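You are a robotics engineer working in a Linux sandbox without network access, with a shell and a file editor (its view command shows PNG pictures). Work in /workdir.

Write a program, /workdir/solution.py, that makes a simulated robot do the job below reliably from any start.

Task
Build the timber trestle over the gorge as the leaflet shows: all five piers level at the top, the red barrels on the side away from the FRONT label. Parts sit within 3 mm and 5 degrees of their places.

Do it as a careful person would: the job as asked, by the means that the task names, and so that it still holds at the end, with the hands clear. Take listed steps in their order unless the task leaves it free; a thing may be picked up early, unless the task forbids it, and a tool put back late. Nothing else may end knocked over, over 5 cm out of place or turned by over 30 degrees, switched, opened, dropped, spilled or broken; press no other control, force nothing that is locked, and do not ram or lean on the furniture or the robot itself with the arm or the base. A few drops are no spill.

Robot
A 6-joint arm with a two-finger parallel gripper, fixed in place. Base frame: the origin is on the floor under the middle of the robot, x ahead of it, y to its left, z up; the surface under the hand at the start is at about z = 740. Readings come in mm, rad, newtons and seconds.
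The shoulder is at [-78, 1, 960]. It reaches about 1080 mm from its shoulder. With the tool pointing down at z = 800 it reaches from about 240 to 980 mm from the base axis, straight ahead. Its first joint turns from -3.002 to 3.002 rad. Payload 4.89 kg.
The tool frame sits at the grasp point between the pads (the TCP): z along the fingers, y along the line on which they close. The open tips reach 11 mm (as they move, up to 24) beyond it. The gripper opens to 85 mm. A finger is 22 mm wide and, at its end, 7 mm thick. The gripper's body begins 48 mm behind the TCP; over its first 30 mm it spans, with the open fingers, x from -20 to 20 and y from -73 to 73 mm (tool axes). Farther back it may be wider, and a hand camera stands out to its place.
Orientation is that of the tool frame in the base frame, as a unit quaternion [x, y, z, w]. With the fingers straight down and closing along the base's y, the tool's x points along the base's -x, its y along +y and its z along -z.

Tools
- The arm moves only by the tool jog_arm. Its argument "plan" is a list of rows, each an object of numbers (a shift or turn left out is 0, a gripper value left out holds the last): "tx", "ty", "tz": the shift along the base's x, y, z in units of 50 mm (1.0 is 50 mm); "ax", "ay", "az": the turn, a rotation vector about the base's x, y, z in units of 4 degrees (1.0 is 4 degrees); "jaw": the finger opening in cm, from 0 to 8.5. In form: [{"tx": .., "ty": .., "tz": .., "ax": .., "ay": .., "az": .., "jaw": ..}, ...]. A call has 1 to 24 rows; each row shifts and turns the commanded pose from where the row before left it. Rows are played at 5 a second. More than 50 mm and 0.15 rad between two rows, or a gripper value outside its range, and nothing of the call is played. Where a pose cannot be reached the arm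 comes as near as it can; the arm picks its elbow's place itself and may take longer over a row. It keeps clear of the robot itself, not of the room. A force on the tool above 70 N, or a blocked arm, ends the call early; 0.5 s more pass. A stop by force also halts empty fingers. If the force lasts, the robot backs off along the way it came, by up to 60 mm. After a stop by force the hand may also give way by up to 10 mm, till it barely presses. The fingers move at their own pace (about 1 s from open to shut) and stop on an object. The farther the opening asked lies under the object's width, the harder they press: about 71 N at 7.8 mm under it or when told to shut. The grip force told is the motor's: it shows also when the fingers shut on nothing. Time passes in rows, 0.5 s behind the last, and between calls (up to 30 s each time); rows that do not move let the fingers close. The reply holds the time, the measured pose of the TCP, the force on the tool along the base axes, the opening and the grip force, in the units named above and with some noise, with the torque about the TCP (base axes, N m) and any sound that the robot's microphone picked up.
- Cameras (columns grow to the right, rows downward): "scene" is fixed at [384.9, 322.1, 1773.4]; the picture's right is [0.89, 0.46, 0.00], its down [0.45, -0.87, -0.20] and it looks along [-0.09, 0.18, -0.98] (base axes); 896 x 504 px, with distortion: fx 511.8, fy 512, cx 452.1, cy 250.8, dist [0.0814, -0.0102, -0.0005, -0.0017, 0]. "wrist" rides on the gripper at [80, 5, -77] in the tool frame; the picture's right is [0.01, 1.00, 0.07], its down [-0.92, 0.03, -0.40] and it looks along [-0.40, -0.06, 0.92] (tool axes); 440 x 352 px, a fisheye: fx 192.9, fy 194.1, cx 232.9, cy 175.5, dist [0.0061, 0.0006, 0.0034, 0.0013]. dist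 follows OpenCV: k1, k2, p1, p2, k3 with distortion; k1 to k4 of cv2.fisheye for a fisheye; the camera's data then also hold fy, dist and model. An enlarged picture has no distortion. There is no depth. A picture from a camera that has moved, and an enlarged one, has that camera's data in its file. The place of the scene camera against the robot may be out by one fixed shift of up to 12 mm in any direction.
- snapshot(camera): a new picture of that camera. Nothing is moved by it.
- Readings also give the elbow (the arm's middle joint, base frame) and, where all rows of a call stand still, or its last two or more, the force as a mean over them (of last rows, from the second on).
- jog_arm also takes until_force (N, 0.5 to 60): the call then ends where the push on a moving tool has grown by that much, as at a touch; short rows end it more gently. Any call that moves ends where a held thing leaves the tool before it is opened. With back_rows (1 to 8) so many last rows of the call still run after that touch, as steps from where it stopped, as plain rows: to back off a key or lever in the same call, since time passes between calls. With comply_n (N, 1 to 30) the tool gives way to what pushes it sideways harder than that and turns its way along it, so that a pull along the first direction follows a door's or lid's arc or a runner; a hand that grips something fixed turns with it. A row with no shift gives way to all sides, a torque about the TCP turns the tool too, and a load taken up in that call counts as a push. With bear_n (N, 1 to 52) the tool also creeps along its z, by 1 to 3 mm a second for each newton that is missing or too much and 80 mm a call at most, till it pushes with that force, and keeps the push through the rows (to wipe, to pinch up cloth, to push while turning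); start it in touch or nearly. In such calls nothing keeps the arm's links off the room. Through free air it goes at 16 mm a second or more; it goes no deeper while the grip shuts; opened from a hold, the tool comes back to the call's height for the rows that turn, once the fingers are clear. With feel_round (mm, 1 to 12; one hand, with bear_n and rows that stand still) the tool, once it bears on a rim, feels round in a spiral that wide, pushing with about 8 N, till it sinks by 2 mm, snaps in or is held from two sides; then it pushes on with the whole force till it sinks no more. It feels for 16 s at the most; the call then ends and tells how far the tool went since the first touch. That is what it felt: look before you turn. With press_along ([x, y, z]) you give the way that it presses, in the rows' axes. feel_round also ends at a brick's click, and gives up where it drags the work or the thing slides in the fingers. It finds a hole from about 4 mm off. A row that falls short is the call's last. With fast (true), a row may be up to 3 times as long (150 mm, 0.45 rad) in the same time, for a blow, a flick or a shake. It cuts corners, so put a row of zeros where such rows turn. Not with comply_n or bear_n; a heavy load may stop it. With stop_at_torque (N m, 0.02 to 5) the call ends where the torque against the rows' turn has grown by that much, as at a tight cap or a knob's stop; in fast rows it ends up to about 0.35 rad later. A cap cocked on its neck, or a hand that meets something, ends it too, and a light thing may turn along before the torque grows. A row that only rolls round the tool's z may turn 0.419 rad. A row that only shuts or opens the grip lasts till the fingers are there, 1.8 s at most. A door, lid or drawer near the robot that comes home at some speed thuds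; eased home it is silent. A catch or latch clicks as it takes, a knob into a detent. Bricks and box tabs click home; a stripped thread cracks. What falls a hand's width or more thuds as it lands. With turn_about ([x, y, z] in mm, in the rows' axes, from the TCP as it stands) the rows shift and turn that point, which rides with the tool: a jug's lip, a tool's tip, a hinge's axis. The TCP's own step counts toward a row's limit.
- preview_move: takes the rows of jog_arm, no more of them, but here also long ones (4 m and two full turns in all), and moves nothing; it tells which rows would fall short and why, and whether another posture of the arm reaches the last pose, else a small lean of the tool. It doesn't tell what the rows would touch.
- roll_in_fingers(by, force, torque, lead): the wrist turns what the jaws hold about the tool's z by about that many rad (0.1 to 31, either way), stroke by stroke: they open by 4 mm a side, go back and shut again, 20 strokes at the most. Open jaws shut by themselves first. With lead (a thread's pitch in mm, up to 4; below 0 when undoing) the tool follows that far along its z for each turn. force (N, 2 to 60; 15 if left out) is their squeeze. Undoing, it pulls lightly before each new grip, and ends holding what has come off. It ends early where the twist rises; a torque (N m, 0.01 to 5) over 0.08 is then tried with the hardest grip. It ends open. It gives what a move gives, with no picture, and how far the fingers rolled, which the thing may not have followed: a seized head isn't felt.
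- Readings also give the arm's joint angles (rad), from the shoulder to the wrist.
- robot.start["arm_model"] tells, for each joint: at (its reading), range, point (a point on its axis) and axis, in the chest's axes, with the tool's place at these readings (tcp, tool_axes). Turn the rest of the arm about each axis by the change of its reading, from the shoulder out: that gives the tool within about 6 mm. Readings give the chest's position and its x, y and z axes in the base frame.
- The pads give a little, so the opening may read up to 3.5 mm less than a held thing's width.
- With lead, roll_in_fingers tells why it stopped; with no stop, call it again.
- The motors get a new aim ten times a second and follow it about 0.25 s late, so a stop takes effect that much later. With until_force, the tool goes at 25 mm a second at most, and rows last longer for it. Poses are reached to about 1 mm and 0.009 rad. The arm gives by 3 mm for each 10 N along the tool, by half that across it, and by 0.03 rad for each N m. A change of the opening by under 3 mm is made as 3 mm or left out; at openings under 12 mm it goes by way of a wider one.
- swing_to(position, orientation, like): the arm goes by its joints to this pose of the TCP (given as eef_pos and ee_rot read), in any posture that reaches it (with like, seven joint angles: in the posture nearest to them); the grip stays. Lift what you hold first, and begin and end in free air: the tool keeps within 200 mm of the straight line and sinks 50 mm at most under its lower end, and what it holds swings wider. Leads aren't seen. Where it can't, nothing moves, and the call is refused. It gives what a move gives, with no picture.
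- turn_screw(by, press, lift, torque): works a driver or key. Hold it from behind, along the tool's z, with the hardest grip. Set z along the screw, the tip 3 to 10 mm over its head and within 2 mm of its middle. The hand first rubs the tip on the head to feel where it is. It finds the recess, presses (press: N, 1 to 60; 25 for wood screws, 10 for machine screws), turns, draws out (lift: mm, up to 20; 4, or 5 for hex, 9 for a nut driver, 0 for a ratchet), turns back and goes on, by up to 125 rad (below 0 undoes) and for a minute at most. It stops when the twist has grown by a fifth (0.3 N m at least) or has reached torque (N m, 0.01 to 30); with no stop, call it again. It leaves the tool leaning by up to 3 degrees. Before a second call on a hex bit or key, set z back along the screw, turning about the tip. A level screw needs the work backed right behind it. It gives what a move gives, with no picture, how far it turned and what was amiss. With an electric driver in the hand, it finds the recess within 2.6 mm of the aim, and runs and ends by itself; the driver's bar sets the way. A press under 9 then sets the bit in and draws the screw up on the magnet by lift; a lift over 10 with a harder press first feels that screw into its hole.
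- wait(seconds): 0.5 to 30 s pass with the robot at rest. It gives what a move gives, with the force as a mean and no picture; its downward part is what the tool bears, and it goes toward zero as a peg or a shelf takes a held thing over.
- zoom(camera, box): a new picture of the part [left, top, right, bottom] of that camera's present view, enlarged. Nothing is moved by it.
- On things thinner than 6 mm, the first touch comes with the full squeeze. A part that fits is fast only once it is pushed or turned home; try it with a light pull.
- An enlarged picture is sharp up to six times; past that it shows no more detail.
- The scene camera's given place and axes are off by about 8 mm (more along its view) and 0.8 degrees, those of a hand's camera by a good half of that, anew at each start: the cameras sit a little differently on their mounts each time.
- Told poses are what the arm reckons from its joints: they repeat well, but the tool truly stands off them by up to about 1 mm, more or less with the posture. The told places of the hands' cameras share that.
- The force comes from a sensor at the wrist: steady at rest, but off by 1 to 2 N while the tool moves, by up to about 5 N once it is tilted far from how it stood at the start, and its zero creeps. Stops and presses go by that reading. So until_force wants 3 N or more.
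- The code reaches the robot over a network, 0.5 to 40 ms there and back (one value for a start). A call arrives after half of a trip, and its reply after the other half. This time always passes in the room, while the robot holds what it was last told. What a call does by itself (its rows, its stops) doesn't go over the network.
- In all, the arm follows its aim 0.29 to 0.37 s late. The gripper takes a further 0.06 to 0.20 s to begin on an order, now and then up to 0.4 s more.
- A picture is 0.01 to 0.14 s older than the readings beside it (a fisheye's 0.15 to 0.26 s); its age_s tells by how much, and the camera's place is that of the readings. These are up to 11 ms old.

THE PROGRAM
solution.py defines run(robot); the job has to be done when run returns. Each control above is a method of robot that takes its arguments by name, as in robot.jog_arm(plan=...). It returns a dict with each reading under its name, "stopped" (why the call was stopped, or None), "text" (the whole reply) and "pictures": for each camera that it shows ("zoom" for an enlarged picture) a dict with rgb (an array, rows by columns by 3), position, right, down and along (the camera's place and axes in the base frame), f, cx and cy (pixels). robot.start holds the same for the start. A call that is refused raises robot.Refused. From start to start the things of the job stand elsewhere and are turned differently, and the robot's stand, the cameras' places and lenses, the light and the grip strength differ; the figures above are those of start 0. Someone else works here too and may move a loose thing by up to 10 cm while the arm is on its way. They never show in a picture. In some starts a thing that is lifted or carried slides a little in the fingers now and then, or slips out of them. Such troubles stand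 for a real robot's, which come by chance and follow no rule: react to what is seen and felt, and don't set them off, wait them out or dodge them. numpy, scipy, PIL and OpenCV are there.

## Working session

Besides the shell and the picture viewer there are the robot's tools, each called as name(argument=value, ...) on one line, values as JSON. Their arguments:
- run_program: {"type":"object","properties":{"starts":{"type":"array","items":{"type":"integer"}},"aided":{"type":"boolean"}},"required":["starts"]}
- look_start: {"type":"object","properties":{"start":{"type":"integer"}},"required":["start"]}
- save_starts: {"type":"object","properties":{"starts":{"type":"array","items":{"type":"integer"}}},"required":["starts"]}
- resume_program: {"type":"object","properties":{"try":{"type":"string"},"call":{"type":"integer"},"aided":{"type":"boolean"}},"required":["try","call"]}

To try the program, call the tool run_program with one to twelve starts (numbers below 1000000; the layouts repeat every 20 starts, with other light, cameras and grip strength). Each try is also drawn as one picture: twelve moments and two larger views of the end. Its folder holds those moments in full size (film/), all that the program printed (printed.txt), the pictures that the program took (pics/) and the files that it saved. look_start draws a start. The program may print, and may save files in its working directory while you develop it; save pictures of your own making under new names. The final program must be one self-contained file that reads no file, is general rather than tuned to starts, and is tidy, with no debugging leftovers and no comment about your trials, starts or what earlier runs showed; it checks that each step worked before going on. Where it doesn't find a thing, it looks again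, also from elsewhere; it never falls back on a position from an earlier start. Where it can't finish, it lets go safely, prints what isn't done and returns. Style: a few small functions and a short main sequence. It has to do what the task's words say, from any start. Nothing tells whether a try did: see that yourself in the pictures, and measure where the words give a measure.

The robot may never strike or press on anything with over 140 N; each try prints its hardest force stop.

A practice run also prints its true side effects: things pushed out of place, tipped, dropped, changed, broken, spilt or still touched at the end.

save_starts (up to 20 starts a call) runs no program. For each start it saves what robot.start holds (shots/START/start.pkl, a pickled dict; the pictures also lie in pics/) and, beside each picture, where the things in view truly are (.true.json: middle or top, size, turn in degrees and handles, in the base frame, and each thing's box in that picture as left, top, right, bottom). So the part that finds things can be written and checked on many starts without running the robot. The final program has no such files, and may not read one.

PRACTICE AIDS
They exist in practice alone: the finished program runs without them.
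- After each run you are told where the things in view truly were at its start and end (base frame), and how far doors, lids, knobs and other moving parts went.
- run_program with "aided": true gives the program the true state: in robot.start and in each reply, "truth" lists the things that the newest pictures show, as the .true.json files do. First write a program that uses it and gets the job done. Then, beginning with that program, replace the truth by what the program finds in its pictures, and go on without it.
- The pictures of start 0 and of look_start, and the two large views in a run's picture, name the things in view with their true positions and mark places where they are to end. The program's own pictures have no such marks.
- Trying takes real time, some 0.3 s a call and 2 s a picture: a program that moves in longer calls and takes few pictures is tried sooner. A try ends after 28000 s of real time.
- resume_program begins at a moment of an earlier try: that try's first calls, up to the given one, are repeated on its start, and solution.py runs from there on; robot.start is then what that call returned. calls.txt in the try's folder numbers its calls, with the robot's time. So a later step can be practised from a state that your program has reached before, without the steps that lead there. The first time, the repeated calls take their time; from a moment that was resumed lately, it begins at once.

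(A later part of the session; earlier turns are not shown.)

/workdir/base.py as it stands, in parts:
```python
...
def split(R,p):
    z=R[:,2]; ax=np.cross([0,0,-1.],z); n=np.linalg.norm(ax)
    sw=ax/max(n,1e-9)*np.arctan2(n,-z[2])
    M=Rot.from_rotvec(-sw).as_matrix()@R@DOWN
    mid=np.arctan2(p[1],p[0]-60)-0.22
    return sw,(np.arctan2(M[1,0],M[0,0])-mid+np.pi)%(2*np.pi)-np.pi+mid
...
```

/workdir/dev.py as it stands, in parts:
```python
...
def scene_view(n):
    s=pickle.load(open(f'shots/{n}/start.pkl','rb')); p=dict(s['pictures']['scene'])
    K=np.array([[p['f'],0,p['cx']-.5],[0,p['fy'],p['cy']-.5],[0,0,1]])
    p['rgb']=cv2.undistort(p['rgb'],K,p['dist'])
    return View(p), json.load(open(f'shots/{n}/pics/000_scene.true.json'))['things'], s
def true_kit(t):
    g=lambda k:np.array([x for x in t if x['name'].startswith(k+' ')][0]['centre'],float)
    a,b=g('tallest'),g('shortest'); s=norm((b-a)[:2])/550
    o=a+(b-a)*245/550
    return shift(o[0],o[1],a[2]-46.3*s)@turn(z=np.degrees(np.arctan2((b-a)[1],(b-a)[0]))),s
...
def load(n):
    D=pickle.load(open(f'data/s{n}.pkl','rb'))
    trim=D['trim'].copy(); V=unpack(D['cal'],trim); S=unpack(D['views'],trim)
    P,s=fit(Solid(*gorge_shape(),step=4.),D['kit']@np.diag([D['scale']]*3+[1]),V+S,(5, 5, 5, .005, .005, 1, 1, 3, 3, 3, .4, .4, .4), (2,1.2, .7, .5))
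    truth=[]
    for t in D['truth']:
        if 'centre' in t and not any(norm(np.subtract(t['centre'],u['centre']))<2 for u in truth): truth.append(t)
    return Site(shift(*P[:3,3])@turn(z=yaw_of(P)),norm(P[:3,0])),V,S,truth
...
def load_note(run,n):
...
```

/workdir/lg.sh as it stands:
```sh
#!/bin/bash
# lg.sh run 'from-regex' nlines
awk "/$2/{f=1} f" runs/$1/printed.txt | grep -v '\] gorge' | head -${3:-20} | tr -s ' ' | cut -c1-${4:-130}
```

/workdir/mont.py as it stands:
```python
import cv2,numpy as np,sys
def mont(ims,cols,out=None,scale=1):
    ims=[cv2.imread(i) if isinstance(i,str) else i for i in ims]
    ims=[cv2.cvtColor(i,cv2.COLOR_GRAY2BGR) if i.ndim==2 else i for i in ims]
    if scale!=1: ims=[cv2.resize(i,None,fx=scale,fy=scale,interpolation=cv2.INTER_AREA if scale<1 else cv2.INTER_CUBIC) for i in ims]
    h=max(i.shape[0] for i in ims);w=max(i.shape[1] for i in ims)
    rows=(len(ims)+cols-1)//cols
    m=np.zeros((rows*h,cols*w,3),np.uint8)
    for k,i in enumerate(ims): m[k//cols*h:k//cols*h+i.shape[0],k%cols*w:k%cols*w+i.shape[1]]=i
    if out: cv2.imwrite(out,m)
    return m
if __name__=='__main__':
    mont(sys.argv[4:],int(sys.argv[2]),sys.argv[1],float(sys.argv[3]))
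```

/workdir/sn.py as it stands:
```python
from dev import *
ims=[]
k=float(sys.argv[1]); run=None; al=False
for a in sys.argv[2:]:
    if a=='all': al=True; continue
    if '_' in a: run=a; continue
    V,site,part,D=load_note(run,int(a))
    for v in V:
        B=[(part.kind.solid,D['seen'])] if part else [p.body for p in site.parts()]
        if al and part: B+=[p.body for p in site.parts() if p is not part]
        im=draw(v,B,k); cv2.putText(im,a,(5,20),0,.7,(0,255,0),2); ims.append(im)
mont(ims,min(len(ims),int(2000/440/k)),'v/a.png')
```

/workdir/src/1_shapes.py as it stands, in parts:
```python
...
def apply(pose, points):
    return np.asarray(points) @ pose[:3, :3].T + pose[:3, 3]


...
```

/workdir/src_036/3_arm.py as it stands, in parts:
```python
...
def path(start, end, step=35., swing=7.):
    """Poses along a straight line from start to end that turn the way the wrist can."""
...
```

run_program(starts=[69,54,55,56,57,58,59,61])

```text
start 69: the program ran to its end; ended at 1640 s after 1515 calls; force stops 0; side effects: none; picture: runs/036_start69/film.png
truly, at the start (base frame, mm): shortest timber pier middle [470.0, 613.0, 769.0], turned -175.0 degrees; medium timber pier middle [-95.0, 570.0, 782.0], turned 5.0 degrees; tallest timber pier middle [-39.0, 568.0, 791.0], turned -175.0 degrees; tall timber pier middle [414.0, 614.0, 788.0], turned 5.0 degrees; short timber pier middle [-150.0, 558.0, 774.0], turned -175.0 degrees; stone abutment middle [-137.0, 339.0, 767.0], turned -177.0 degrees; long stringer middle [195.0, 484.0, 754.0], turned 3.0 degrees; track deck middle [-81.0, 465.0, 754.0], turned -169.0 degrees; red water barrel middle [-128.0, 405.0, 757.0], turned 129.0 degrees; stone abutment middle [506.0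, 397.0, 767.0], turned 135.0 degrees; long stringer middle [162.0, 392.0, 754.0], turned 4.0 degrees; track deck middle [479.0, 520.0, 754.0], turned -179.0 degrees; red water barrel middle [502.0, 468.0, 757.0], turned 1.0 degrees; plaster gorge middle [188.0, 588.0, 782.0], turned 5.0 degrees; trestle kit board middle [193.0, 533.0, 747.0], turned 5.0 degrees
truly, at the end (base frame, mm): shortest timber pier middle [78.0, 628.0, 823.0], turned 178.0 degrees; medium timber pier middle [131.0, 633.0, 814.0], turned -1.0 degrees; tallest timber pier middle [182.0, 625.0, 800.0], turned 178.0 degrees; tall timber pier middle [235.0, 629.0, 808.0], turned -2.0 degrees; short timber pier middle [286.0, 622.0, 817.0], turned 178.0 degrees; stone abutment middle [338.0, 620.0, 832.0], turned -2.0 degrees; long stringer middle [182.0, 640.0, 845.0], turned 178.0 degrees; track deck middle [101.0, 628.0, 852.0], turned -2.0 degrees; red water barrel middle [236.0, 667.0, 851.0], turned -77.0 degrees; stone abutment middle [26.0, 629.0, 832.0], turned 178.0 degrees; long stringer middle [181.0, 610.0, 845.0], turned -2.0 degrees; track deck middle [263.0, 623.0, 852.0], turned -2.0 degrees; red water barrel middle [131.0, 670.0, 851.0], turned -7.0 degrees
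                                                                                                                                                                                                                                                                                                                                                                                                                                                                                                                                                                                                                                                                                                                                                                                                                                                                                                                                                                                                                                                                                                                                                                                                                                                                                                                                                                                                                                                                                                                                                                                                                                                                                                                                                                                                                                                                                                                                                                              BUILT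 13 ['abutment: it has slid off the pads @104', 'abutment: the gorge is not where it was @241', 'stringer: the fingers did not shut on it @519', 'stringer: it was not found @572', 'stringer: it was not found @625', 'stringer: it was not found @678', 'stringer: it was not found @731', 'stringer: it was not found @784', 'stringer: it was not found @837', 'stringer: it was not found @890', 'stringer: it was not found @943', 'stringer: it was not found @996', 'barrel: stopped in row 24: the held thing left the to @1280', 'barrel: stopped in row 15: the held thing left the to @1391'] t 1905

start 54: the program ran to its end; ended at 666 s after 526 calls; force stops 0; side effects: none; picture: runs/036_start54/film.png
truly, at the start (base frame, mm): shortest timber pier middle [485.0, 700.0, 763.0], turned -176.0 degrees; medium timber pier middle [-109.0, 664.0, 778.0], turned 4.0 degrees; tallest timber pier middle [-50.0, 661.0, 787.0], turned -176.0 degrees; tall timber pier middle [426.0, 702.0, 783.0], turned 4.0 degrees; short timber pier middle [-167.0, 653.0, 769.0], turned -176.0 degrees; stone abutment middle [41.0, 477.0, 765.0], turned 108.0 degrees; long stringer middle [191.0, 576.0, 747.0], turned -172.0 degrees; track deck middle [-92.0, 550.0, 748.0], turned 170.0 degrees; red water barrel middle [-125.0, 504.0, 751.0], turned -102.0 degrees; stone abutment middle [116.0, 466.0, 765.0], turned 44.0 degrees; long stringer middle [202.0, 543.0, 747.0], turned -172.0 degrees; track deck middle [496.0, 601.0, 748.0], turned -154.0 degrees; red water barrel middle [514.0, 545.0, 751.0], turned 23.0 degrees; plaster gorge middle [188.0, 679.0, 777.0], turned 4.0 degrees; trestle kit board middle [192.0, 620.0, 741.0], turned 4.0 degrees
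truly, at the end (base frame, mm): shortest timber pier middle [80.0, 671.0, 820.0], turned -176.0 degrees; medium timber pier middle [133.0, 682.0, 811.0], turned 4.0 degrees; tallest timber pier middle [188.0, 679.0, 796.0], turned -176.0 degrees; tall timber pier middle [242.0, 689.0, 805.0], turned 4.0 degrees; short timber pier middle [297.0, 687.0, 814.0], turned -176.0 degrees; stone abutment middle [352.0, 691.0, 829.0], turned 4.0 degrees; long stringer middle [190.0, 664.0, 843.0], turned -176.0 degrees; track deck middle [103.0, 673.0, 850.0], turned 4.0 degrees; red water barrel middle [131.0, 720.0, 849.0], turned -101.0 degrees; stone abutment middle [25.0, 667.0, 829.0], turned -176.0 degrees; long stringer middle [187.0, 695.0, 843.0], turned -176.0 degrees; track deck middle [273.0, 685.0, 850.0], turned -176.0 degrees; red water barrel middle [239.0, 729.0, 849.0], turned 22.0 degrees
                                                                                                                                                                                                                                                                                                                                                                                                                                                                                                                                                                                                                                                                                                                                                                                                                                                                                                                                                                                                                                                                                                                                                                                                                                                                                                                                                                                                                                                                                                                                           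                                                                                                                                                                                                                                                                                                                                                                                                                                                                                                                                                                                                                                                                                                                                                                                                                                                                                                                                                                                                                                       BUILT 13 [] t 897

start 55: the program ran to its end; ended at 692 s after 554 calls; force stops 0; side effects: none; picture: runs/036_start55/film.png
truly, at the start (base frame, mm): shortest timber pier middle [731.0, 497.0, 769.0], turned 168.0 degrees; medium timber pier middle [181.0, 620.0, 782.0], turned -12.0 degrees; tallest timber pier middle [234.0, 603.0, 791.0], turned 168.0 degrees; tall timber pier middle [678.0, 514.0, 788.0], turned -12.0 degrees; short timber pier middle [125.0, 626.0, 774.0], turned 168.0 degrees; stone abutment middle [216.0, 498.0, 771.0], turned 135.0 degrees; long stringer middle [447.0, 441.0, 754.0], turned 154.0 degrees; track deck middle [31.0, 533.0, 751.0], turned 168.0 degrees; red water barrel middle [116.0, 442.0, 757.0], turned -43.0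 degrees; stone abutment middle [777.0, 500.0, 771.0], turned -154.0 degrees; long stringer middle [496.0, 325.0, 745.0], turned -14.0 degrees; track deck middle [764.0, 365.0, 754.0], turned -73.0 degrees; red water barrel middle [711.0, 324.0, 757.0], turned -119.0 degrees; plaster gorge middle [455.0, 555.0, 782.0], turned -12.0 degrees
truly, at the end (base frame, mm): shortest timber pier middle [354.0, 577.0, 822.0], turned 168.0 degrees; medium timber pier middle [406.0, 573.0, 814.0], turned -12.0 degrees; tallest timber pier middle [455.0, 556.0, 800.0], turned 168.0 degrees; tall timber pier middle [507.0, 551.0, 808.0], turned -12.0 degrees; short timber pier middle [557.0, 534.0, 817.0], turned 168.0 degrees; stone abutment middle [608.0, 523.0, 832.0], turned -12.0 degrees; long stringer middle [458.0, 570.0, 844.0], turned 168.0 degrees; track deck middle [535.0, 538.0, 851.0], turned -12.0 degrees; red water barrel middle [413.0, 609.0, 850.0], turned -45.0 degrees; stone abutment middle [303.0, 588.0, 832.0], turned 168.0 degrees; long stringer middle [453.0, 541.0, 844.0], turned 168.0 degrees; track deck middle [377.0, 573.0, 851.0], turned 168.0 degrees; red water barrel middle [515.0, 588.0, 850.0], turned -118.0 degrees
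                                                                                                                                                                                                                                                                                                                                                                                                                                                                                                                                                                                                                                                                                                                                                                                                                                                                                                                                                                                                                                                                                                                                                                                                                                                                                                                                                                                                                                                                                                                                                                                                                                                                                                                                                                                                                                                                                                                                                                                                                                                                                                                                                                                                                                                                                                                                                                                                                                                                                                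                                                                                  BUILT 13 [] t 879

start 56: the program ran to its end; ended at 851 s after 702 calls; force stops 0; side effects: none; picture: runs/036_start56/film.png
truly, at the start (base frame, mm): shortest timber pier middle [746.0, 452.0, 776.0], turned 167.0 degrees; medium timber pier middle [185.0, 591.0, 790.0], turned -13.0 degrees; tallest timber pier middle [239.0, 572.0, 799.0], turned 167.0 degrees; tall timber pier middle [692.0, 471.0, 796.0], turned -13.0 degrees; short timber pier middle [128.0, 598.0, 782.0], turned 167.0 degrees; stone abutment middle [305.0, 377.0, 778.0], turned -177.0 degrees; long stringer middle [441.0, 415.0, 761.0], turned 169.0 degrees; track deck middle [171.0, 492.0, 762.0], turned 167.0 degrees; red water barrel middle [141.0, 436.0, 764.0], turned 158.0 degrees; stone abutment middle [819.0, 473.0, 778.0], turned -61.0 degrees; long stringer middle [611.0, 277.0, 761.0], turned 166.0 degrees; track deck middle [697.0, 342.0, 762.0], turned 164.0 degrees; red water barrel middle [714.0, 287.0, 764.0], turned 37.0 degrees
truly, at the end (base frame, mm): shortest timber pier middle [361.0, 543.0, 831.0], turned 167.0 degrees; medium timber pier middle [415.0, 537.0, 823.0], turned -13.0 degrees; tallest timber pier middle [465.0, 519.0, 809.0], turned 167.0 degrees; tall timber pier middle [518.0, 512.0, 817.0], turned -13.0 degrees; short timber pier middle [568.0, 494.0, 826.0], turned 167.0 degrees; stone abutment middle [310.0, 555.0, 841.0], turned 167.0 degrees; long stringer middle [461.0, 504.0, 854.0], turned 167.0 degrees; track deck middle [545.0, 500.0, 861.0], turned 167.0 degrees; red water barrel middle [423.0, 574.0, 860.0], turned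 157.0 degrees; stone abutment middle [620.0, 482.0, 841.0], turned -13.0 degrees; long stringer middle [469.0, 534.0, 854.0], turned 167.0 degrees; track deck middle [384.0, 538.0, 861.0], turned 167.0 degrees; red water barrel middle [527.0, 550.0, 860.0], turned 37.0 degrees
                                                                                                                                                                                                                                                                                                                                                                                                                                                                                                                                                                                                                                                                                                                                                                                                                                                                                                                                                                                                                                                                                                                                                                                                                                                                                                                                                                                                                                                                                                                                                                                                                                                                                                                                                                                                                                                                                                                                                                                                                                                                                                                                                                                                         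                                                                                                                                                                                                                                                                                        BUILT 13 ['abutment: it is not where it was @123', 'abutment: it is not where it was @180'] t 1106

start 57: the program ran to its end; ended at 765 s after 594 calls; force stops 0; side effects: none; picture: runs/036_start57/film.png
truly, at the start (base frame, mm): shortest timber pier middle [727.0, 634.0, 769.0], turned 170.0 degrees; medium timber pier middle [134.0, 744.0, 784.0], turned -10.0 degrees; tallest timber pier middle [191.0, 727.0, 793.0], turned 170.0 degrees; tall timber pier middle [669.0, 650.0, 790.0], turned -10.0 degrees; short timber pier middle [74.0, 748.0, 775.0], turned 170.0 degrees; stone abutment middle [40.0, 576.0, 771.0], turned -82.0 degrees; long stringer middle [416.0, 595.0, 753.0], turned 165.0 degrees; track deck middle [127.0, 634.0, 754.0], turned 166.0 degrees; red water barrel middle [90.0, 584.0, 757.0], turned 86.0 degrees; stone abutment middle [644.0, 384.0, 751.0], turned -103.0 degrees; long stringer middle [376.0, 487.0, 753.0], turned 162.0 degrees; track deck middle [693.0, 527.0, 754.0], turned 171.0 degrees; red water barrel middle [707.0, 463.0, 757.0], turned 50.0 degrees; plaster gorge middle [430.0, 686.0, 783.0], turned -10.0 degrees; trestle kit board middle [419.0, 627.0, 747.0], turned -10.0 degrees
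truly, at the end (base frame, mm): shortest timber pier middle [321.0, 705.0, 827.0], turned 170.0 degrees; medium timber pier middle [376.0, 703.0, 817.0], turned -10.0 degrees; tallest timber pier middle [430.0, 686.0, 803.0], turned 170.0 degrees; tall timber pier middle [485.0, 683.0, 812.0], turned -10.0 degrees; short timber pier middle [539.0, 667.0, 821.0], turned 170.0 degrees; stone abutment middle [266.0, 715.0, 837.0], turned 170.0 degrees; long stringer middle [428.0, 671.0, 850.0], turned -10.0 degrees; track deck middle [515.0, 672.0, 858.0], turned -10.0 degrees; red water barrel middle [384.0, 742.0, 857.0], turned 86.0 degrees; stone abutment middle [594.0, 657.0, 837.0], turned -10.0 degrees; long stringer middle [433.0, 702.0, 850.0], turned 170.0 degrees; track deck middle [345.0, 702.0, 858.0], turned 170.0 degrees; red water barrel middle [493.0, 723.0, 857.0], turned 49.0 degrees
                                                                                                                                                                                                                                                                                                                                                                                                                                                                                                                                                                                                                                                                                                                                                                                                                                                                                                                                                                                                                                                                                                                                                                                                                                                                                                                                                                                                                                                                                                                                          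                                                                                                                                                                                                                                                                                                                                                                                                                                                                                                                                                                                                                                                                                                                                                                                                                                                                                                                                                                                                                                        BUILT 13 [] t 965

start 58: the program ran to its end; ended at 1617 s after 1344 calls; force stops 0; side effects: none; picture: runs/036_start58/film.png
truly, at the start (base frame, mm): shortest timber pier middle [731.0, 202.0, 776.0], turned 144.0 degrees; medium timber pier middle [259.0, 556.0, 790.0], turned -36.0 degrees; tallest timber pier middle [302.0, 517.0, 799.0], turned 144.0 degrees; tall timber pier middle [687.0, 241.0, 796.0], turned -36.0 degrees; short timber pier middle [208.0, 585.0, 781.0], turned 144.0 degrees; stone abutment middle [208.0, 401.0, 778.0], turned -170.0 degrees; long stringer middle [411.0, 539.0, 760.0], turned 143.0 degrees; track deck middle [88.0, 499.0, 759.0], turned -152.0 degrees; red water barrel middle [150.0, 448.0, 763.0], turned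 -50.0 degrees; stone abutment middle [447.0, 96.0, 758.0], turned 95.0 degrees; long stringer middle [419.0, 258.0, 760.0], turned 144.0 degrees; track deck middle [667.0, 132.0, 761.0], turned -14.0 degrees; red water barrel middle [603.0, 89.0, 763.0], turned -79.0 degrees; plaster gorge middle [493.0, 377.0, 789.0], turned -36.0 degrees; trestle kit board middle [458.0, 330.0, 754.0], turned -36.0 degrees; trestle leaflet middle [524.0, 629.0, 878.0], turned -37.0 degrees
truly, at the end (base frame, mm): shortest timber pier middle [405.0, 440.0, 832.0], turned 144.0 degrees; medium timber pier middle [453.0, 414.0, 823.0], turned -36.0 degrees; tallest timber pier middle [493.0, 377.0, 808.0], turned 144.0 degrees; tall timber pier middle [540.0, 349.0, 817.0], turned -36.0 degrees; short timber pier middle [580.0, 313.0, 826.0], turned 144.0 degrees; stone abutment middle [362.0, 473.0, 841.0], turned 144.0 degrees; long stringer middle [411.0, 539.0, 760.0], turned 143.0 degrees; track deck middle [88.0, 499.0, 759.0], turned -152.0 degrees; red water barrel middle [150.0, 448.0, 763.0], turned -50.0 degrees; stone abutment middle [624.0, 280.0, 841.0], turned -36.0 degrees; long stringer middle [503.0, 388.0, 855.0], turned 144.0 degrees; track deck middle [667.0, 132.0, 761.0], turned -14.0 degrees; red water barrel middle [603.0, 89.0, 763.0], turned -79.0 degrees; plaster gorge middle [493.0, 377.0, 789.0], turned -36.0 degrees; trestle kit board middle [458.0, 330.0, 754.0], turned -36.0 degrees; trestle leaflet middle [524.0, 629.0, 878.0], turned -37.0 degrees
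                                                                                                                                                                                                                                                                                                                                                                                                                                                                                                                                                                                                                                                                                                                                                                                                                                                                                                                                                                                                                                                                                                                                                                                                                                                                                                                                                                                                                                                                                                                                                                                                                                                                                                                                                                                                                                                                                                                                                          BUILT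 8 ['abutment: it is not where it was @117', 'stringer: it is not where it was @393', 'stringer: it is not where it was @470', 'stringer: it is not where it was @548', 'stringer: it is not where it was @624', 'stringer: it is not where it was @700', 'stringer: the arm fell short @769', 'stringer: it is not where it was @827', 'stringer: it is not where it was @903', 'stringer: it is not where it was @979', 'stringer: it is not where it was @1054', 'stock: the arm fell short @1093', 'stringer: it is not where it was @1170', 'stringer: it is not where it was @1244', 'stock: the arm fell short @1288'] t 2007

start 59: the program ran to its end; ended at 658 s after 538 calls; force stops 0; side effects: none; picture: runs/036_start59/film.png
truly, at the start (base frame, mm): shortest timber pier middle [317.0, 800.0, 762.0], turned -165.0 degrees; medium timber pier middle [-244.0, 661.0, 776.0], turned 15.0 degrees; tallest timber pier middle [-187.0, 669.0, 785.0], turned -165.0 degrees; tall timber pier middle [260.0, 791.0, 782.0], turned 15.0 degrees; short timber pier middle [-311.0, 639.0, 768.0], turned -167.0 degrees; stone abutment middle [-344.0, 572.0, 756.0], turned -23.0 degrees; long stringer middle [66.0, 627.0, 747.0], turned -168.0 degrees; track deck middle [-205.0, 572.0, 748.0], turned 6.0 degrees; red water barrel middle [-234.0, 498.0, 750.0], turned 57.0 degrees; stone abutment middle [195.0, 577.0, 764.0], turned -78.0 degrees; long stringer middle [57.0, 591.0, 747.0], turned -166.0 degrees; track deck middle [345.0, 708.0, 748.0], turned 28.0 degrees; red water barrel middle [348.0, 644.0, 750.0], turned 57.0 degrees; trestle kit board middle [51.0, 672.0, 741.0], turned 15.0 degrees; plaster gorge middle [37.0, 727.0, 776.0], turned 15.0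 degrees
truly, at the end (base frame, mm): shortest timber pier middle [-66.0, 701.0, 817.0], turned -166.0 degrees; medium timber pier middle [-16.0, 721.0, 809.0], turned 15.0 degrees; tallest timber pier middle [37.0, 728.0, 795.0], turned -166.0 degrees; tall timber pier middle [87.0, 746.0, 803.0], turned 15.0 degrees; short timber pier middle [140.0, 754.0, 812.0], turned -166.0 degrees; stone abutment middle [191.0, 768.0, 827.0], turned 15.0 degrees; long stringer middle [42.0, 713.0, 840.0], turned 15.0 degrees; track deck middle [117.0, 749.0, 847.0], turned -166.0 degrees; red water barrel middle [-25.0, 758.0, 846.0], turned 58.0 degrees; stone abutment middle [-117.0, 688.0, 827.0], turned -165.0 degrees; long stringer middle [34.0, 743.0, 840.0], turned -166.0 degrees; track deck middle [-43.0, 707.0, 847.0], turned 14.0 degrees; red water barrel middle [77.0, 784.0, 846.0], turned 58.0 degrees
                                                                                                                                                                                                                                                                                                                                                                                                                                                                                                                                                                                                                                                                                                                                                                                                                                                                                                                                                                                                                                                                                                                                                                                                                                                                                                                                                                                                                                                                                                                                    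                                                                                                                                                                                                                                                                                                                                                                                                                                                                                                                                                                                                                                                                                                                                                                                                                                                                                                                                                                                                                                              BUILT 13 [] t 924

start 61: the program ran to its end; ended at 848 s after 686 calls; force stops 0; side effects: none; picture: runs/036_start61/film.png
truly, at the start (base frame, mm): shortest timber pier middle [651.0, 634.0, 763.0], turned 170.0 degrees; medium timber pier middle [60.0, 748.0, 778.0], turned -10.0 degrees; tallest timber pier middle [117.0, 731.0, 787.0], turned 170.0 degrees; tall timber pier middle [593.0, 651.0, 784.0], turned -10.0 degrees; short timber pier middle [0.0, 752.0, 769.0], turned 170.0 degrees; stone abutment middle [-60.0, 847.0, 745.0], turned 164.0 degrees; long stringer middle [137.0, 494.0, 739.0], turned 167.0 degrees; track deck middle [33.0, 644.0, 748.0], turned 155.0 degrees; red water barrel middle [18.0, 571.0, 751.0], turned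 105.0 degrees; stone abutment middle [613.0, 428.0, 765.0], turned -109.0 degrees; long stringer middle [325.0, 553.0, 747.0], turned -12.0 degrees; track deck middle [624.0, 541.0, 748.0], turned 18.0 degrees; red water barrel middle [604.0, 482.0, 751.0], turned 147.0 degrees; trestle kit board middle [344.0, 629.0, 741.0], turned -10.0 degrees; plaster gorge middle [355.0, 688.0, 777.0], turned -10.0 degrees
truly, at the end (base frame, mm): shortest timber pier middle [246.0, 708.0, 821.0], turned 170.0 degrees; medium timber pier middle [302.0, 705.0, 811.0], turned -10.0 degrees; tallest timber pier middle [355.0, 688.0, 797.0], turned 170.0 degrees; tall timber pier middle [410.0, 684.0, 806.0], turned -11.0 degrees; short timber pier middle [463.0, 668.0, 815.0], turned 170.0 degrees; stone abutment middle [518.0, 659.0, 830.0], turned -10.0 degrees; long stringer middle [353.0, 672.0, 844.0], turned -10.0 degrees; track deck middle [440.0, 673.0, 852.0], turned -10.0 degrees; red water barrel middle [418.0, 724.0, 850.0], turned 104.0 degrees; stone abutment middle [192.0, 718.0, 830.0], turned 170.0 degrees; long stringer middle [358.0, 703.0, 844.0], turned -10.0 degrees; track deck middle [271.0, 703.0, 852.0], turned -10.0 degrees; red water barrel middle [309.0, 744.0, 850.0], turned 149.0 degrees
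                                                                                                                                                                                                                                                                                                                                                                                                                                                                                                                                                                                                                                                                                                                                                                                                                                                                                                                                                                                                                                                                                                                                                                                                                                                                                                                                                                                                                                                                                                                                                                                                                                                                                                                                                                                                                                                                                                                                                                                                                                                                                                                                                                                                                                                                                                                                                                                                                                                                                                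                                      BUILT 13 ['deck: the fingers did not shut on it @486'] t 1064
```

```bash
cd /workdir && ./lg.sh 036_start69 '\[7\]' 36 140 | sed 's/hover/h/; s/: the force.*//' | grep -v 'survey $'; echo ....;  ./lg.sh 036_start69 'Next: the stringer' 200 200 | egrep 'missing|close|width .* of|Trouble' | head -36
```

```text
 [7] inspect n2 score 0.63 moved [0.7 0.5]
 width 54.1 of 54.0, force 30
 [8] held n2 3s score 0.31 slid [ 4.3 -0.1 -1. ] [-0.2 21.8 0.1]
 !! at [-158. -28. 115.] 54.1 27.2 None
 [9] held n2 2s score 0.30 slid [-4.1 0.3 11.3] [ -0.4 -25. 0.6]
Trouble: it has slid off the pads
 gorge in survey 0.12 [1.2 1.1]
 [11] close [ 204. -197. 47.]
missing [] [('abutment', [208.0, -197.0, 23.0], 0, 0.52)]
Next: the abutment
 call 182 t 467
 plan: width 24.2 cost 1.0 at [-0. -0. 9.] lean 0 -> 0, to place [0. 0.]
 [12] inspect n2 score 0.63 moved [0.5 0.4]
 width 23.9 of 24.2, force 32
 [13] held n2 2s score 0.69 slid [0.3 0.3 5.6] [-0.1 -0.2 -0. ]
 h: off [-0.3 -0.2] down: off [-0.1 -0.3 0.1] [ 0.2 -0. 0.1] [-0.3, 0.2, 0.3] 8
 [15] inspect n2 score 0.59 moved [0.4 0.3]
 miss [0.2 0.3]
Next: the abutment
 call 211 t 507
 plan: width 54.0 cost 0.0 at [0. 0. 9.] lean 11 -> 0, to place [0. 0.]
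 [17] inspect n2 score 0.54 moved [1.3 1.4]
 width 54.1 of 54.0, force 30
 [18] held n2 2s score 0.54 slid [ 3.1 0.1 -2.1] [ 0.1 7.8 -0. ]
 !! at [146. -19. 113.] 54.1 29.7 None
 [20] held n2 1s score 0.62 slid [-0.3 0.2 16.1] [-0.1 -4.2 0.1]
 h: off [0.1 0.3] down: off [0.6 1. 0.5] [-0.1 0. 0. ] [1.3, 0.8, 5.9] 
Trouble: the gorge is not where it was
 gorge in survey 0.55 [7.8 2.2]
missing [] []
Next: the abutment
 call 274 t 574
 plan: width 54.0 cost 0.0 at [0. 0. 9.] lean 0 -> 0, to place [0. 0.]
 [22] inspect n2 score 0.63 moved [1.4 0.4]
....
 width 9.2 of 9.3, force 32
 width 3.7 of 9.3, force 0
Trouble: the fingers did not shut on it
 [56] close [ -1. 51. 128.]
missing ['stringer'] []
Trouble: it was not found
 [58] close [ -1. 51. 128.]
missing ['stringer'] []
Trouble: it was not found
 [60] close [ -1. 51. 128.]
missing ['stringer'] []
Trouble: it was not found
 [62] close [ -1. 51. 128.]
missing ['stringer'] []
Trouble: it was not found
 [64] close [ -1. 51. 128.]
missing ['stringer'] []
Trouble: it was not found
 [66] close [ -1. 51. 128.]
missing ['stringer'] []
Trouble: it was not found
 [68] close [ -1. 51. 128.]
missing ['stringer'] []
Trouble: it was not found
 [70] close [ -1. 51. 128.]
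missing ['stringer'] []
Trouble: it was not found
 [72] close [ -1. 51. 128.]
missing ['stringer'] []
Trouble: it was not found
 [74] close [ -1. 51. 128.]
missing [] [('stringer', [44.0, -173.0, 5.0], 0, 0.47)]
 width 11.3 of 11.2, force 32
 width 9.2 of 9.3, force 32
 width 52.9 of 53.1, force 30
 width 52.9 of 53.1, force 30
```

```bash
cd /workdir && ./lg.sh 036_start58 'spot' 5 500;  ./lg.sh 036_start58 'Next: the stringer' 40 160 | egrep -v 'survey|call|Next'
```

```text
spot 0 0.551037037037037
gorge support 0.6977994847939041
 [1] survey 
 gorge in survey 0.60 [0.5 0.1]
missing [] [('deck', [285.0, -95.0, 6.0], 0, 0.63), ('deck', [-399.0, -140.0, 4.0], 9, 0.6), ('stringer', [10.0, -139.0, 6.0], 0, 0.59), ('stringer', [-162.0, 82.0, 5.0], 0, 0.57), ('abutment', [129.0, -254.0, 4.0], 90, 0.57), ('abutment', [-244.0, -148.0, 23.0], 0, 0.48), ('barrel', [258.0, -167.0, 9.0], 0, 0.78), ('barrel', [-319.0, -145.0, 9.0], 0, 0.76)]
 t0 0.62 +4.9/8 t79 0.45 -2.4/8 t180 0.58 +2.3/8 t89 0.56 -4.8/8 [39] sides -> 0
 plan: width 9.7 cost 0.0 at [-81. 0. 3.] lean 0 -> 0, to place [0. 0.]
 mimics 0.76 0.76 0.66 0.76 0.76 0.66 0.65 0.76 0.76
 [40] inspect n7 score 0.75 moved [0.2 0.1]
 width 9.7 of 9.7, force 47
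 [41] held n4 3s score 0.74 slid [ 1.1 -0.4 -0.1] [ 0.2 0.3 -0. ]
 hover: off [-0. -0.2] down: off [-0.1 0.5 0.8] [ 0.3 -0.1 -0. ] [-0.2, -1.0, 0.6] 13: the force o
 mimics 0.65 0.53 0.51 0.73 0.75 0.56 0.54 0.73 0.66
 [43] inspect n7 score 0.67 moved [0.8 0.2]
 miss [0.7 0.2]
 t0 0.34 -2.0/2 t90 0.37 +2.0/2 t179 0.41 -2.0/2 t90 0.33 +2.0/2 [45] sides -> 90
 mimics 0.45 0.46 0.39 0.44 0.45 0.46 0.41 0.47 0.45
 mimics 0.45 0.44 0.39 0.44 0.45 0.46 0.41 0.48 0.45
 mimics 0.47 0.45 0.39 0.45 0.46 0.46 0.40 0.47 0.46
 [46] inspect n6 score 0.47 moved [8.3 3.2]
Trouble: it is not where it was
 [48] close [ -0. 15. 131.]
missing [] [('stringer', [-161.0, 82.0, 5.0], 4, 0.66)]
 t0 0.39 -2.0/2 t88 0.37 +1.6/2 t180 0.36 -2.0/2 t90 0.29 +2.0/2 [49] sides -> 88
 plan: width 12.8 cost 7.8 at [-90. 0. 6.] lean 17 -> 15, to place [388. 98.]
 mimics 0.42 0.41 0.33 0.42 0.42 0.32 0.30 0.37 0.41
 [50] inspect n5 score 0.48 moved [1.4 4.4]
Trouble: it is not where it was
 [52] close [ -0. 15. 131.]
missing [] [('stringer', [-162.0, 82.0, 5.0], 0, 0.65)]
 t1 0.48 -2.0/2 t78 0.39 +1.0/1 t180 0.48 -2.0/2 t80 0.36 +2.0/2 [53] sides -> 80
 plan: width 13.2 cost 7.5 at [81. 1. 5.] lean 14 -> 66, to place [44. 0.]
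 mimics 0.42 0.41 0.34 0.42 0.42 0.42 0.35 0.41 0.43
```

save_starts(starts=[100,101,102,103,104,105,106,107,108,109,110,111,112,113,114,115,116,117,118,119])

```text
shots/100: start.pkl, pics/000_scene.true.json, pics/000_wrist.true.json
shots/101: start.pkl, pics/000_scene.true.json, pics/000_wrist.true.json
shots/102: start.pkl, pics/000_scene.true.json, pics/000_wrist.true.json
shots/103: start.pkl, pics/000_scene.true.json, pics/000_wrist.true.json
shots/104: start.pkl, pics/000_scene.true.json, pics/000_wrist.true.json
shots/105: start.pkl, pics/000_scene.true.json, pics/000_wrist.true.json
shots/106: start.pkl, pics/000_scene.true.json, pics/000_wrist.true.json
shots/107: start.pkl, pics/000_scene.true.json, pics/000_wrist.true.json
shots/108: start.pkl, pics/000_scene.true.json, pics/000_wrist.true.json
shots/109: start.pkl, pics/000_scene.true.json, pics/000_wrist.true.json
shots/110: start.pkl, pics/000_scene.true.json, pics/000_wrist.true.json
shots/111: start.pkl, pics/000_scene.true.json, pics/000_wrist.true.json
shots/112: start.pkl, pics/000_scene.true.json, pics/000_wrist.true.json
shots/113: start.pkl, pics/000_scene.true.json, pics/000_wrist.true.json
shots/114: start.pkl, pics/000_scene.true.json, pics/000_wrist.true.json
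shots/115: start.pkl, pics/000_scene.true.json, pics/000_wrist.true.json
shots/116: start.pkl, pics/000_scene.true.json, pics/000_wrist.true.json
shots/117: start.pkl, pics/000_scene.true.json, pics/000_wrist.true.json
shots/118: start.pkl, pics/000_scene.true.json, pics/000_wrist.true.json
shots/119: start.pkl, pics/000_scene.true.json, pics/000_wrist.true.json
```

```bash
cd /workdir && export OMP_NUM_THREADS=1 OPENBLAS_NUM_THREADS=1; cat > t38.py <<'EOF'
from dev import *
import os
def things(n):
    T=[]
    for f in ('scene','wrist'):
        for t in json.load(open(f'shots/{n}/pics/000_{f}.true.json'))['things']:
            if 'centre' in t and not any(norm(np.subtract(t['centre'],u['centre']))<2 for u in T): T.append(t)
    return T
for k in range(20):
    for n in (k,100+k):
        if not os.path.exists(f'shots/{n}'): continue
        T=things(n)
        try: kit,s=true_kit(T)
        except IndexError: print(n,'?'); continue
        L=[(t['name'].split()[-1][:4],*apply(inv(kit),t['centre']).round().astype(int).tolist()[:2],t['tilt']) for t in T if t['name'].split()[-1] in('abutment','stringer','deck','barrel','leaflet')]
        print(n,kit[:2,3].round(),[l for l in L if l[2]>-30 or l[2]<-230 or abs(l[1])>400 or l[3]>20 ])
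EOF
python3 t38.py; ls runs | grep 'start18\|start38\|start58'
```

```text
0 [196. 669.] []
100 [196. 669.] []
1 [354. 688.] [('abut', -429, 82, 90)]
101 [355. 688.] [('abut', -435, 82, 90), ('stri', -180, -233, 0)]
2 [400. 594.] [('barr', 327, -20, 0)]
102 [400. 594.] [('barr', 326, -20, 0)]
3 [237. 717.] [('deck', -406, -167, 12)]
103 [237. 717.] [('deck', -406, -167, 12)]
4 [379. 634.] [('deck', 393, -6, 5)]
104 [379. 634.] [('deck', 394, -6, 5)]
5 [377. 524.] [('abut', 409, -94, 0)]
105 [377. 524.] [('abut', 409, -93, 0)]
6 [104. 806.] [('abut', -407, -28, 0), ('deck', 409, -162, 11)]
106 [104. 806.] [('abut', -407, -28, 0), ('deck', 409, -162, 11)]
7 [504. 643.] [('deck', 348, 45, 0)]
107 [504. 643.] [('deck', 348, 45, 0)]
8 [301. 642.] [('deck', -406, 70, 8), ('deck', 379, 1, 0)]
108 [301. 642.] [('deck', -406, 70, 8), ('deck', 379, 1, 0), ('leaf', -108, 246, 0)]
9 [188. 588.] []
109 [188. 588.] []
10 [161. 757.] []
110 [161. 757.] []
11 [213. 664.] [('abut', 350, 21, 0)]
111 [213. 664.] [('abut', 350, 21, 0)]
12 [361. 555.] [('abut', 344, -27, 0), ('stri', -151, 80, 0)]
112 [361. 555.] [('abut', 344, -27, 0), ('stri', -151, 80, 0)]
13 [189. 697.] [('abut', -359, 85, 0)]
113 [189. 697.] [('abut', -359, 85, 0)]
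14 [188. 678.] []
114 [188. 678.] []
15 [455. 556.] [('deck', -410, -111, 4), ('abut', 326, 13, 0), ('leaf', 89, 223, 0)]
115 [455. 556.] [('deck', -410, -111, 4), ('abut', 326, 13, 0)]
16 [465. 519.] [('abut', 355, 37, 0)]
116 [465. 519.] [('abut', 355, 37, 0)]
17 [430. 686.] [('abut', 260, -259, 90)]
117 [430. 686.] [('abut', 259, -252, 90)]
18 [493. 377.] [('stri', -162, 82, 0), ('abut', 115, -231, 0), ('leaf', -124, 222, 0)]
118 [493. 377.] [('stri', -162, 82, 0), ('abut', 117, -263, 90)]
19 [ 38. 727.] [('abut', -408, -54, 0)]
119 [ 38. 727.] [('abut', -408, -54, 0)]
010_start18
036_start58
```

View /workdir/runs/036_start58/film.png

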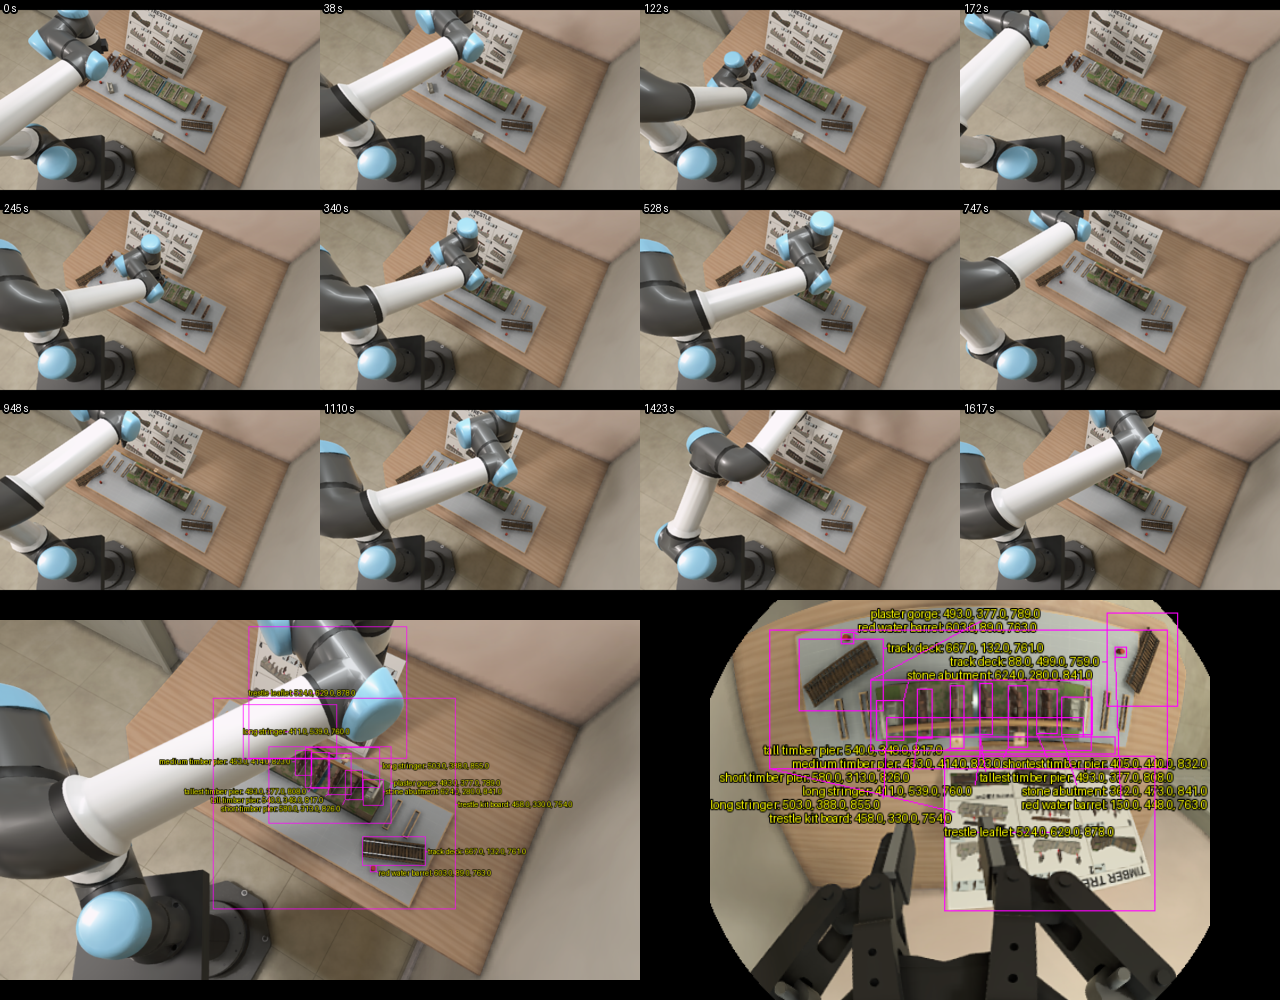

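```bash
cd /workdir && export OMP_NUM_THREADS=1 OPENBLAS_NUM_THREADS=1; python3 sn.py .8 036_start58 45 46; python3 - <<'EOF'
from dev import *
for n in (45,46):
    V,site,p,D=load_note('036_start58',n)
    print([apply(inv(site.kit),v.eye).round().tolist() for v in V])
for n in range(20):
  for f in ('scene','wrist'):
    for m in (n,n+100):
      T=json.load(open(f'shots/{m}/pics/000_{f}.true.json'))['things']
      for t in T:
        if 'leaflet' in t['name']: print(m,t.get('size'),t.get('tilt'),t.get('foot_top_z'))
EOF
```

```text
[[-269.0, 86.0, 288.0], [-269.0, 86.0, 288.0], [-122.0, -4.0, 178.0], [-122.0, -4.0, 178.0], [-67.0, 85.0, 288.0], [-67.0, 85.0, 288.0], [-147.0, 126.0, 394.0]]
[[-112.0, 6.0, 175.0], [-112.0, 6.0, 175.0], [-112.0, 6.0, 175.0], [-208.0, 6.0, 144.0], [-208.0, 6.0, 144.0], [-208.0, 6.0, 144.0]]
108 [420.0, 193.0, 265.0] 0 [743.0, 1008.0]
108 [420.0, 193.0, 265.0] 0 [743.0, 1008.0]
15 [420.0, 193.0, 265.0] 0 [740.0, 1005.0]
15 [420.0, 193.0, 265.0] 0 [740.0, 1005.0]
18 [420.0, 193.0, 265.0] 0 [745.0, 1011.0]
18 [420.0, 193.0, 265.0] 0 [745.0, 1011.0]
```

View /workdir/v/a.png

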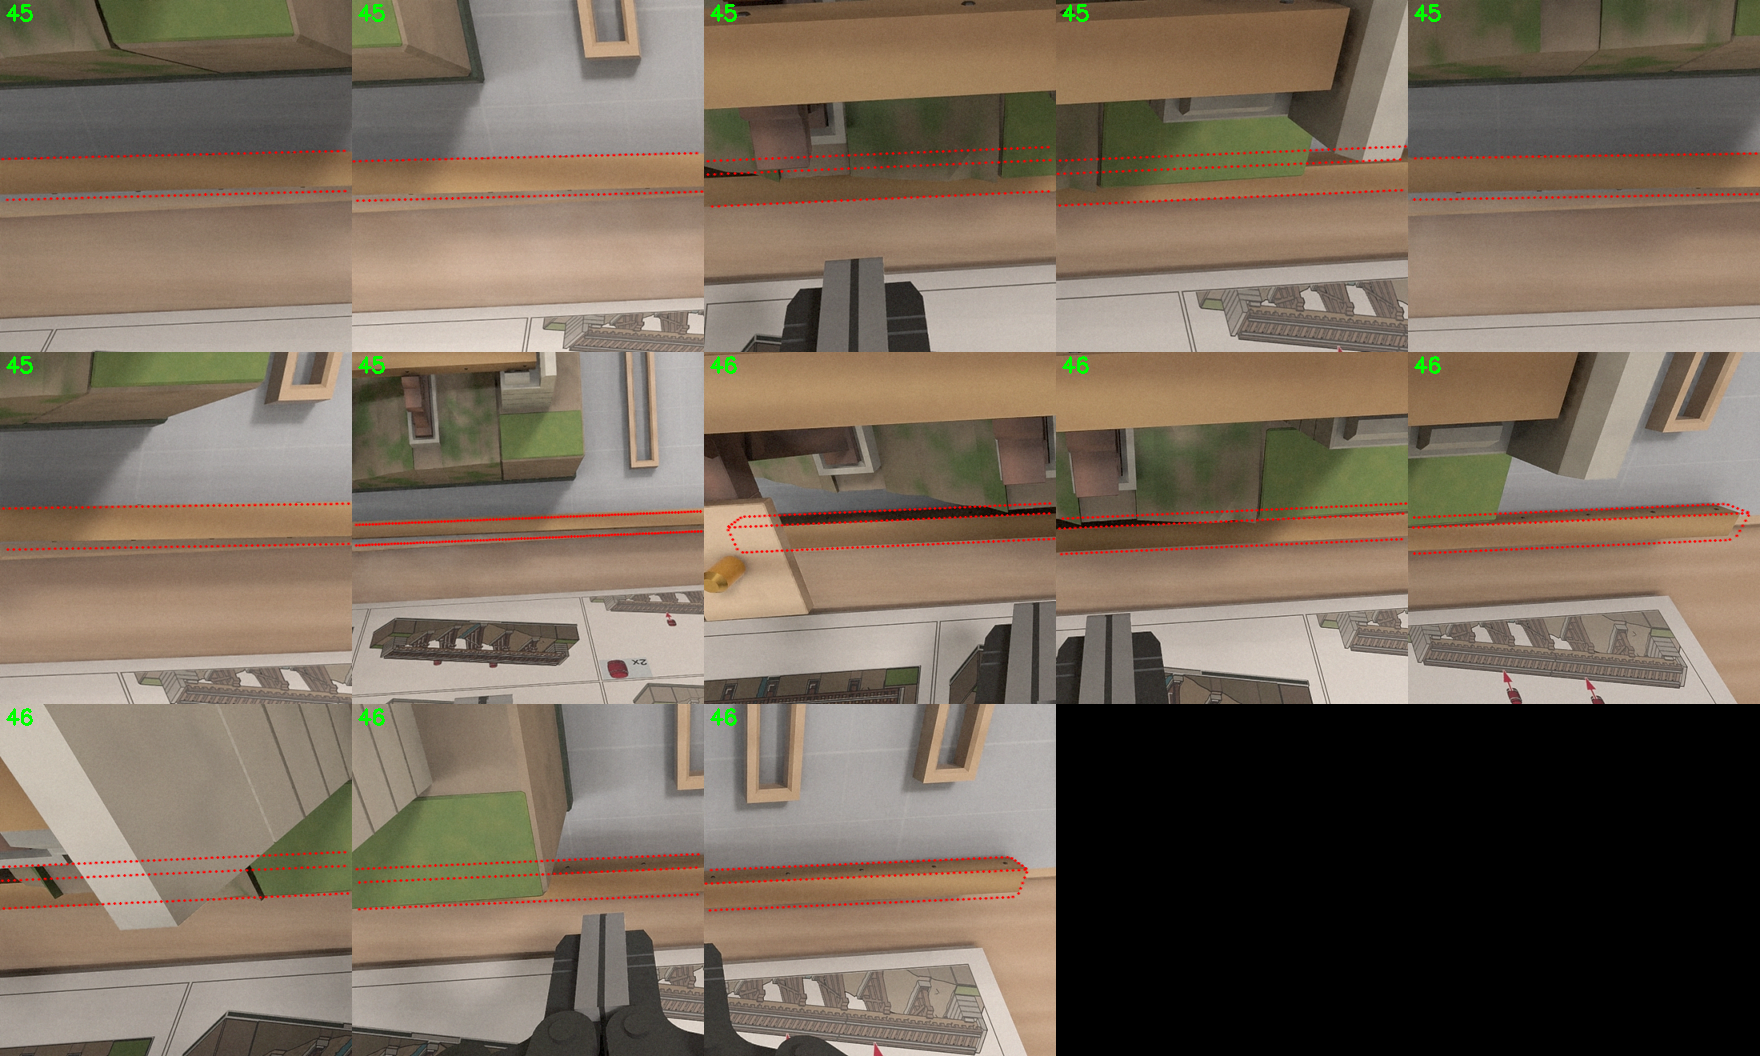

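```bash
cd /workdir && export OMP_NUM_THREADS=1 OPENBLAS_NUM_THREADS=1; python3 sn.py .8 036_start69 7 8 9 18 19 20; grep '\] gorge' runs/036_start69/printed.txt | head -7; sed -n 86,106p runs/036_start69/calls.txt | tr '\n' ';'
```

```text
  [4] gorge n2 score 0.64 off [0.1 0.4 0.3] -0.09
  [6] gorge n2 score 0.64 off [-0.1 -0.3 -0. ] 0.01
  [14] gorge n1 score 0.64 off [ 0.2  0.3 -1.1] 0.08
  [16] gorge n1 score 0.60 off [-0.2 -0.2  0.3] -0.02
  [19] gorge n1 score 0.15 off [0.1 3.2 0.1] 1.12
  [24] gorge n1 score 0.57 off [-0.4 -1.6  0.1] -0.04
  [26] gorge n1 score 0.66 off [-0.1  0.4  0. ] 0.03
86 114.9 s jog_arm;87 118.2 s jog_arm;88 118.2 s zoom;89 119.6 s jog_arm;90 119.6 s zoom;91 121.3 s jog_arm;92 122.5 s jog_arm;93 123.5 s jog_arm;94 125.6 s jog_arm;95 127.2 s jog_arm;96 129.5 s jog_arm;97 134.9 s jog_arm;98 136.4 s jog_arm;99 136.4 s zoom;100 136.4 s zoom;101 140.7 s jog_arm;102 145.8 s jog_arm;103 145.8 s zoom;104 145.8 s zoom;105 148.9 s jog_arm;106 150.5 s jog_arm;
```

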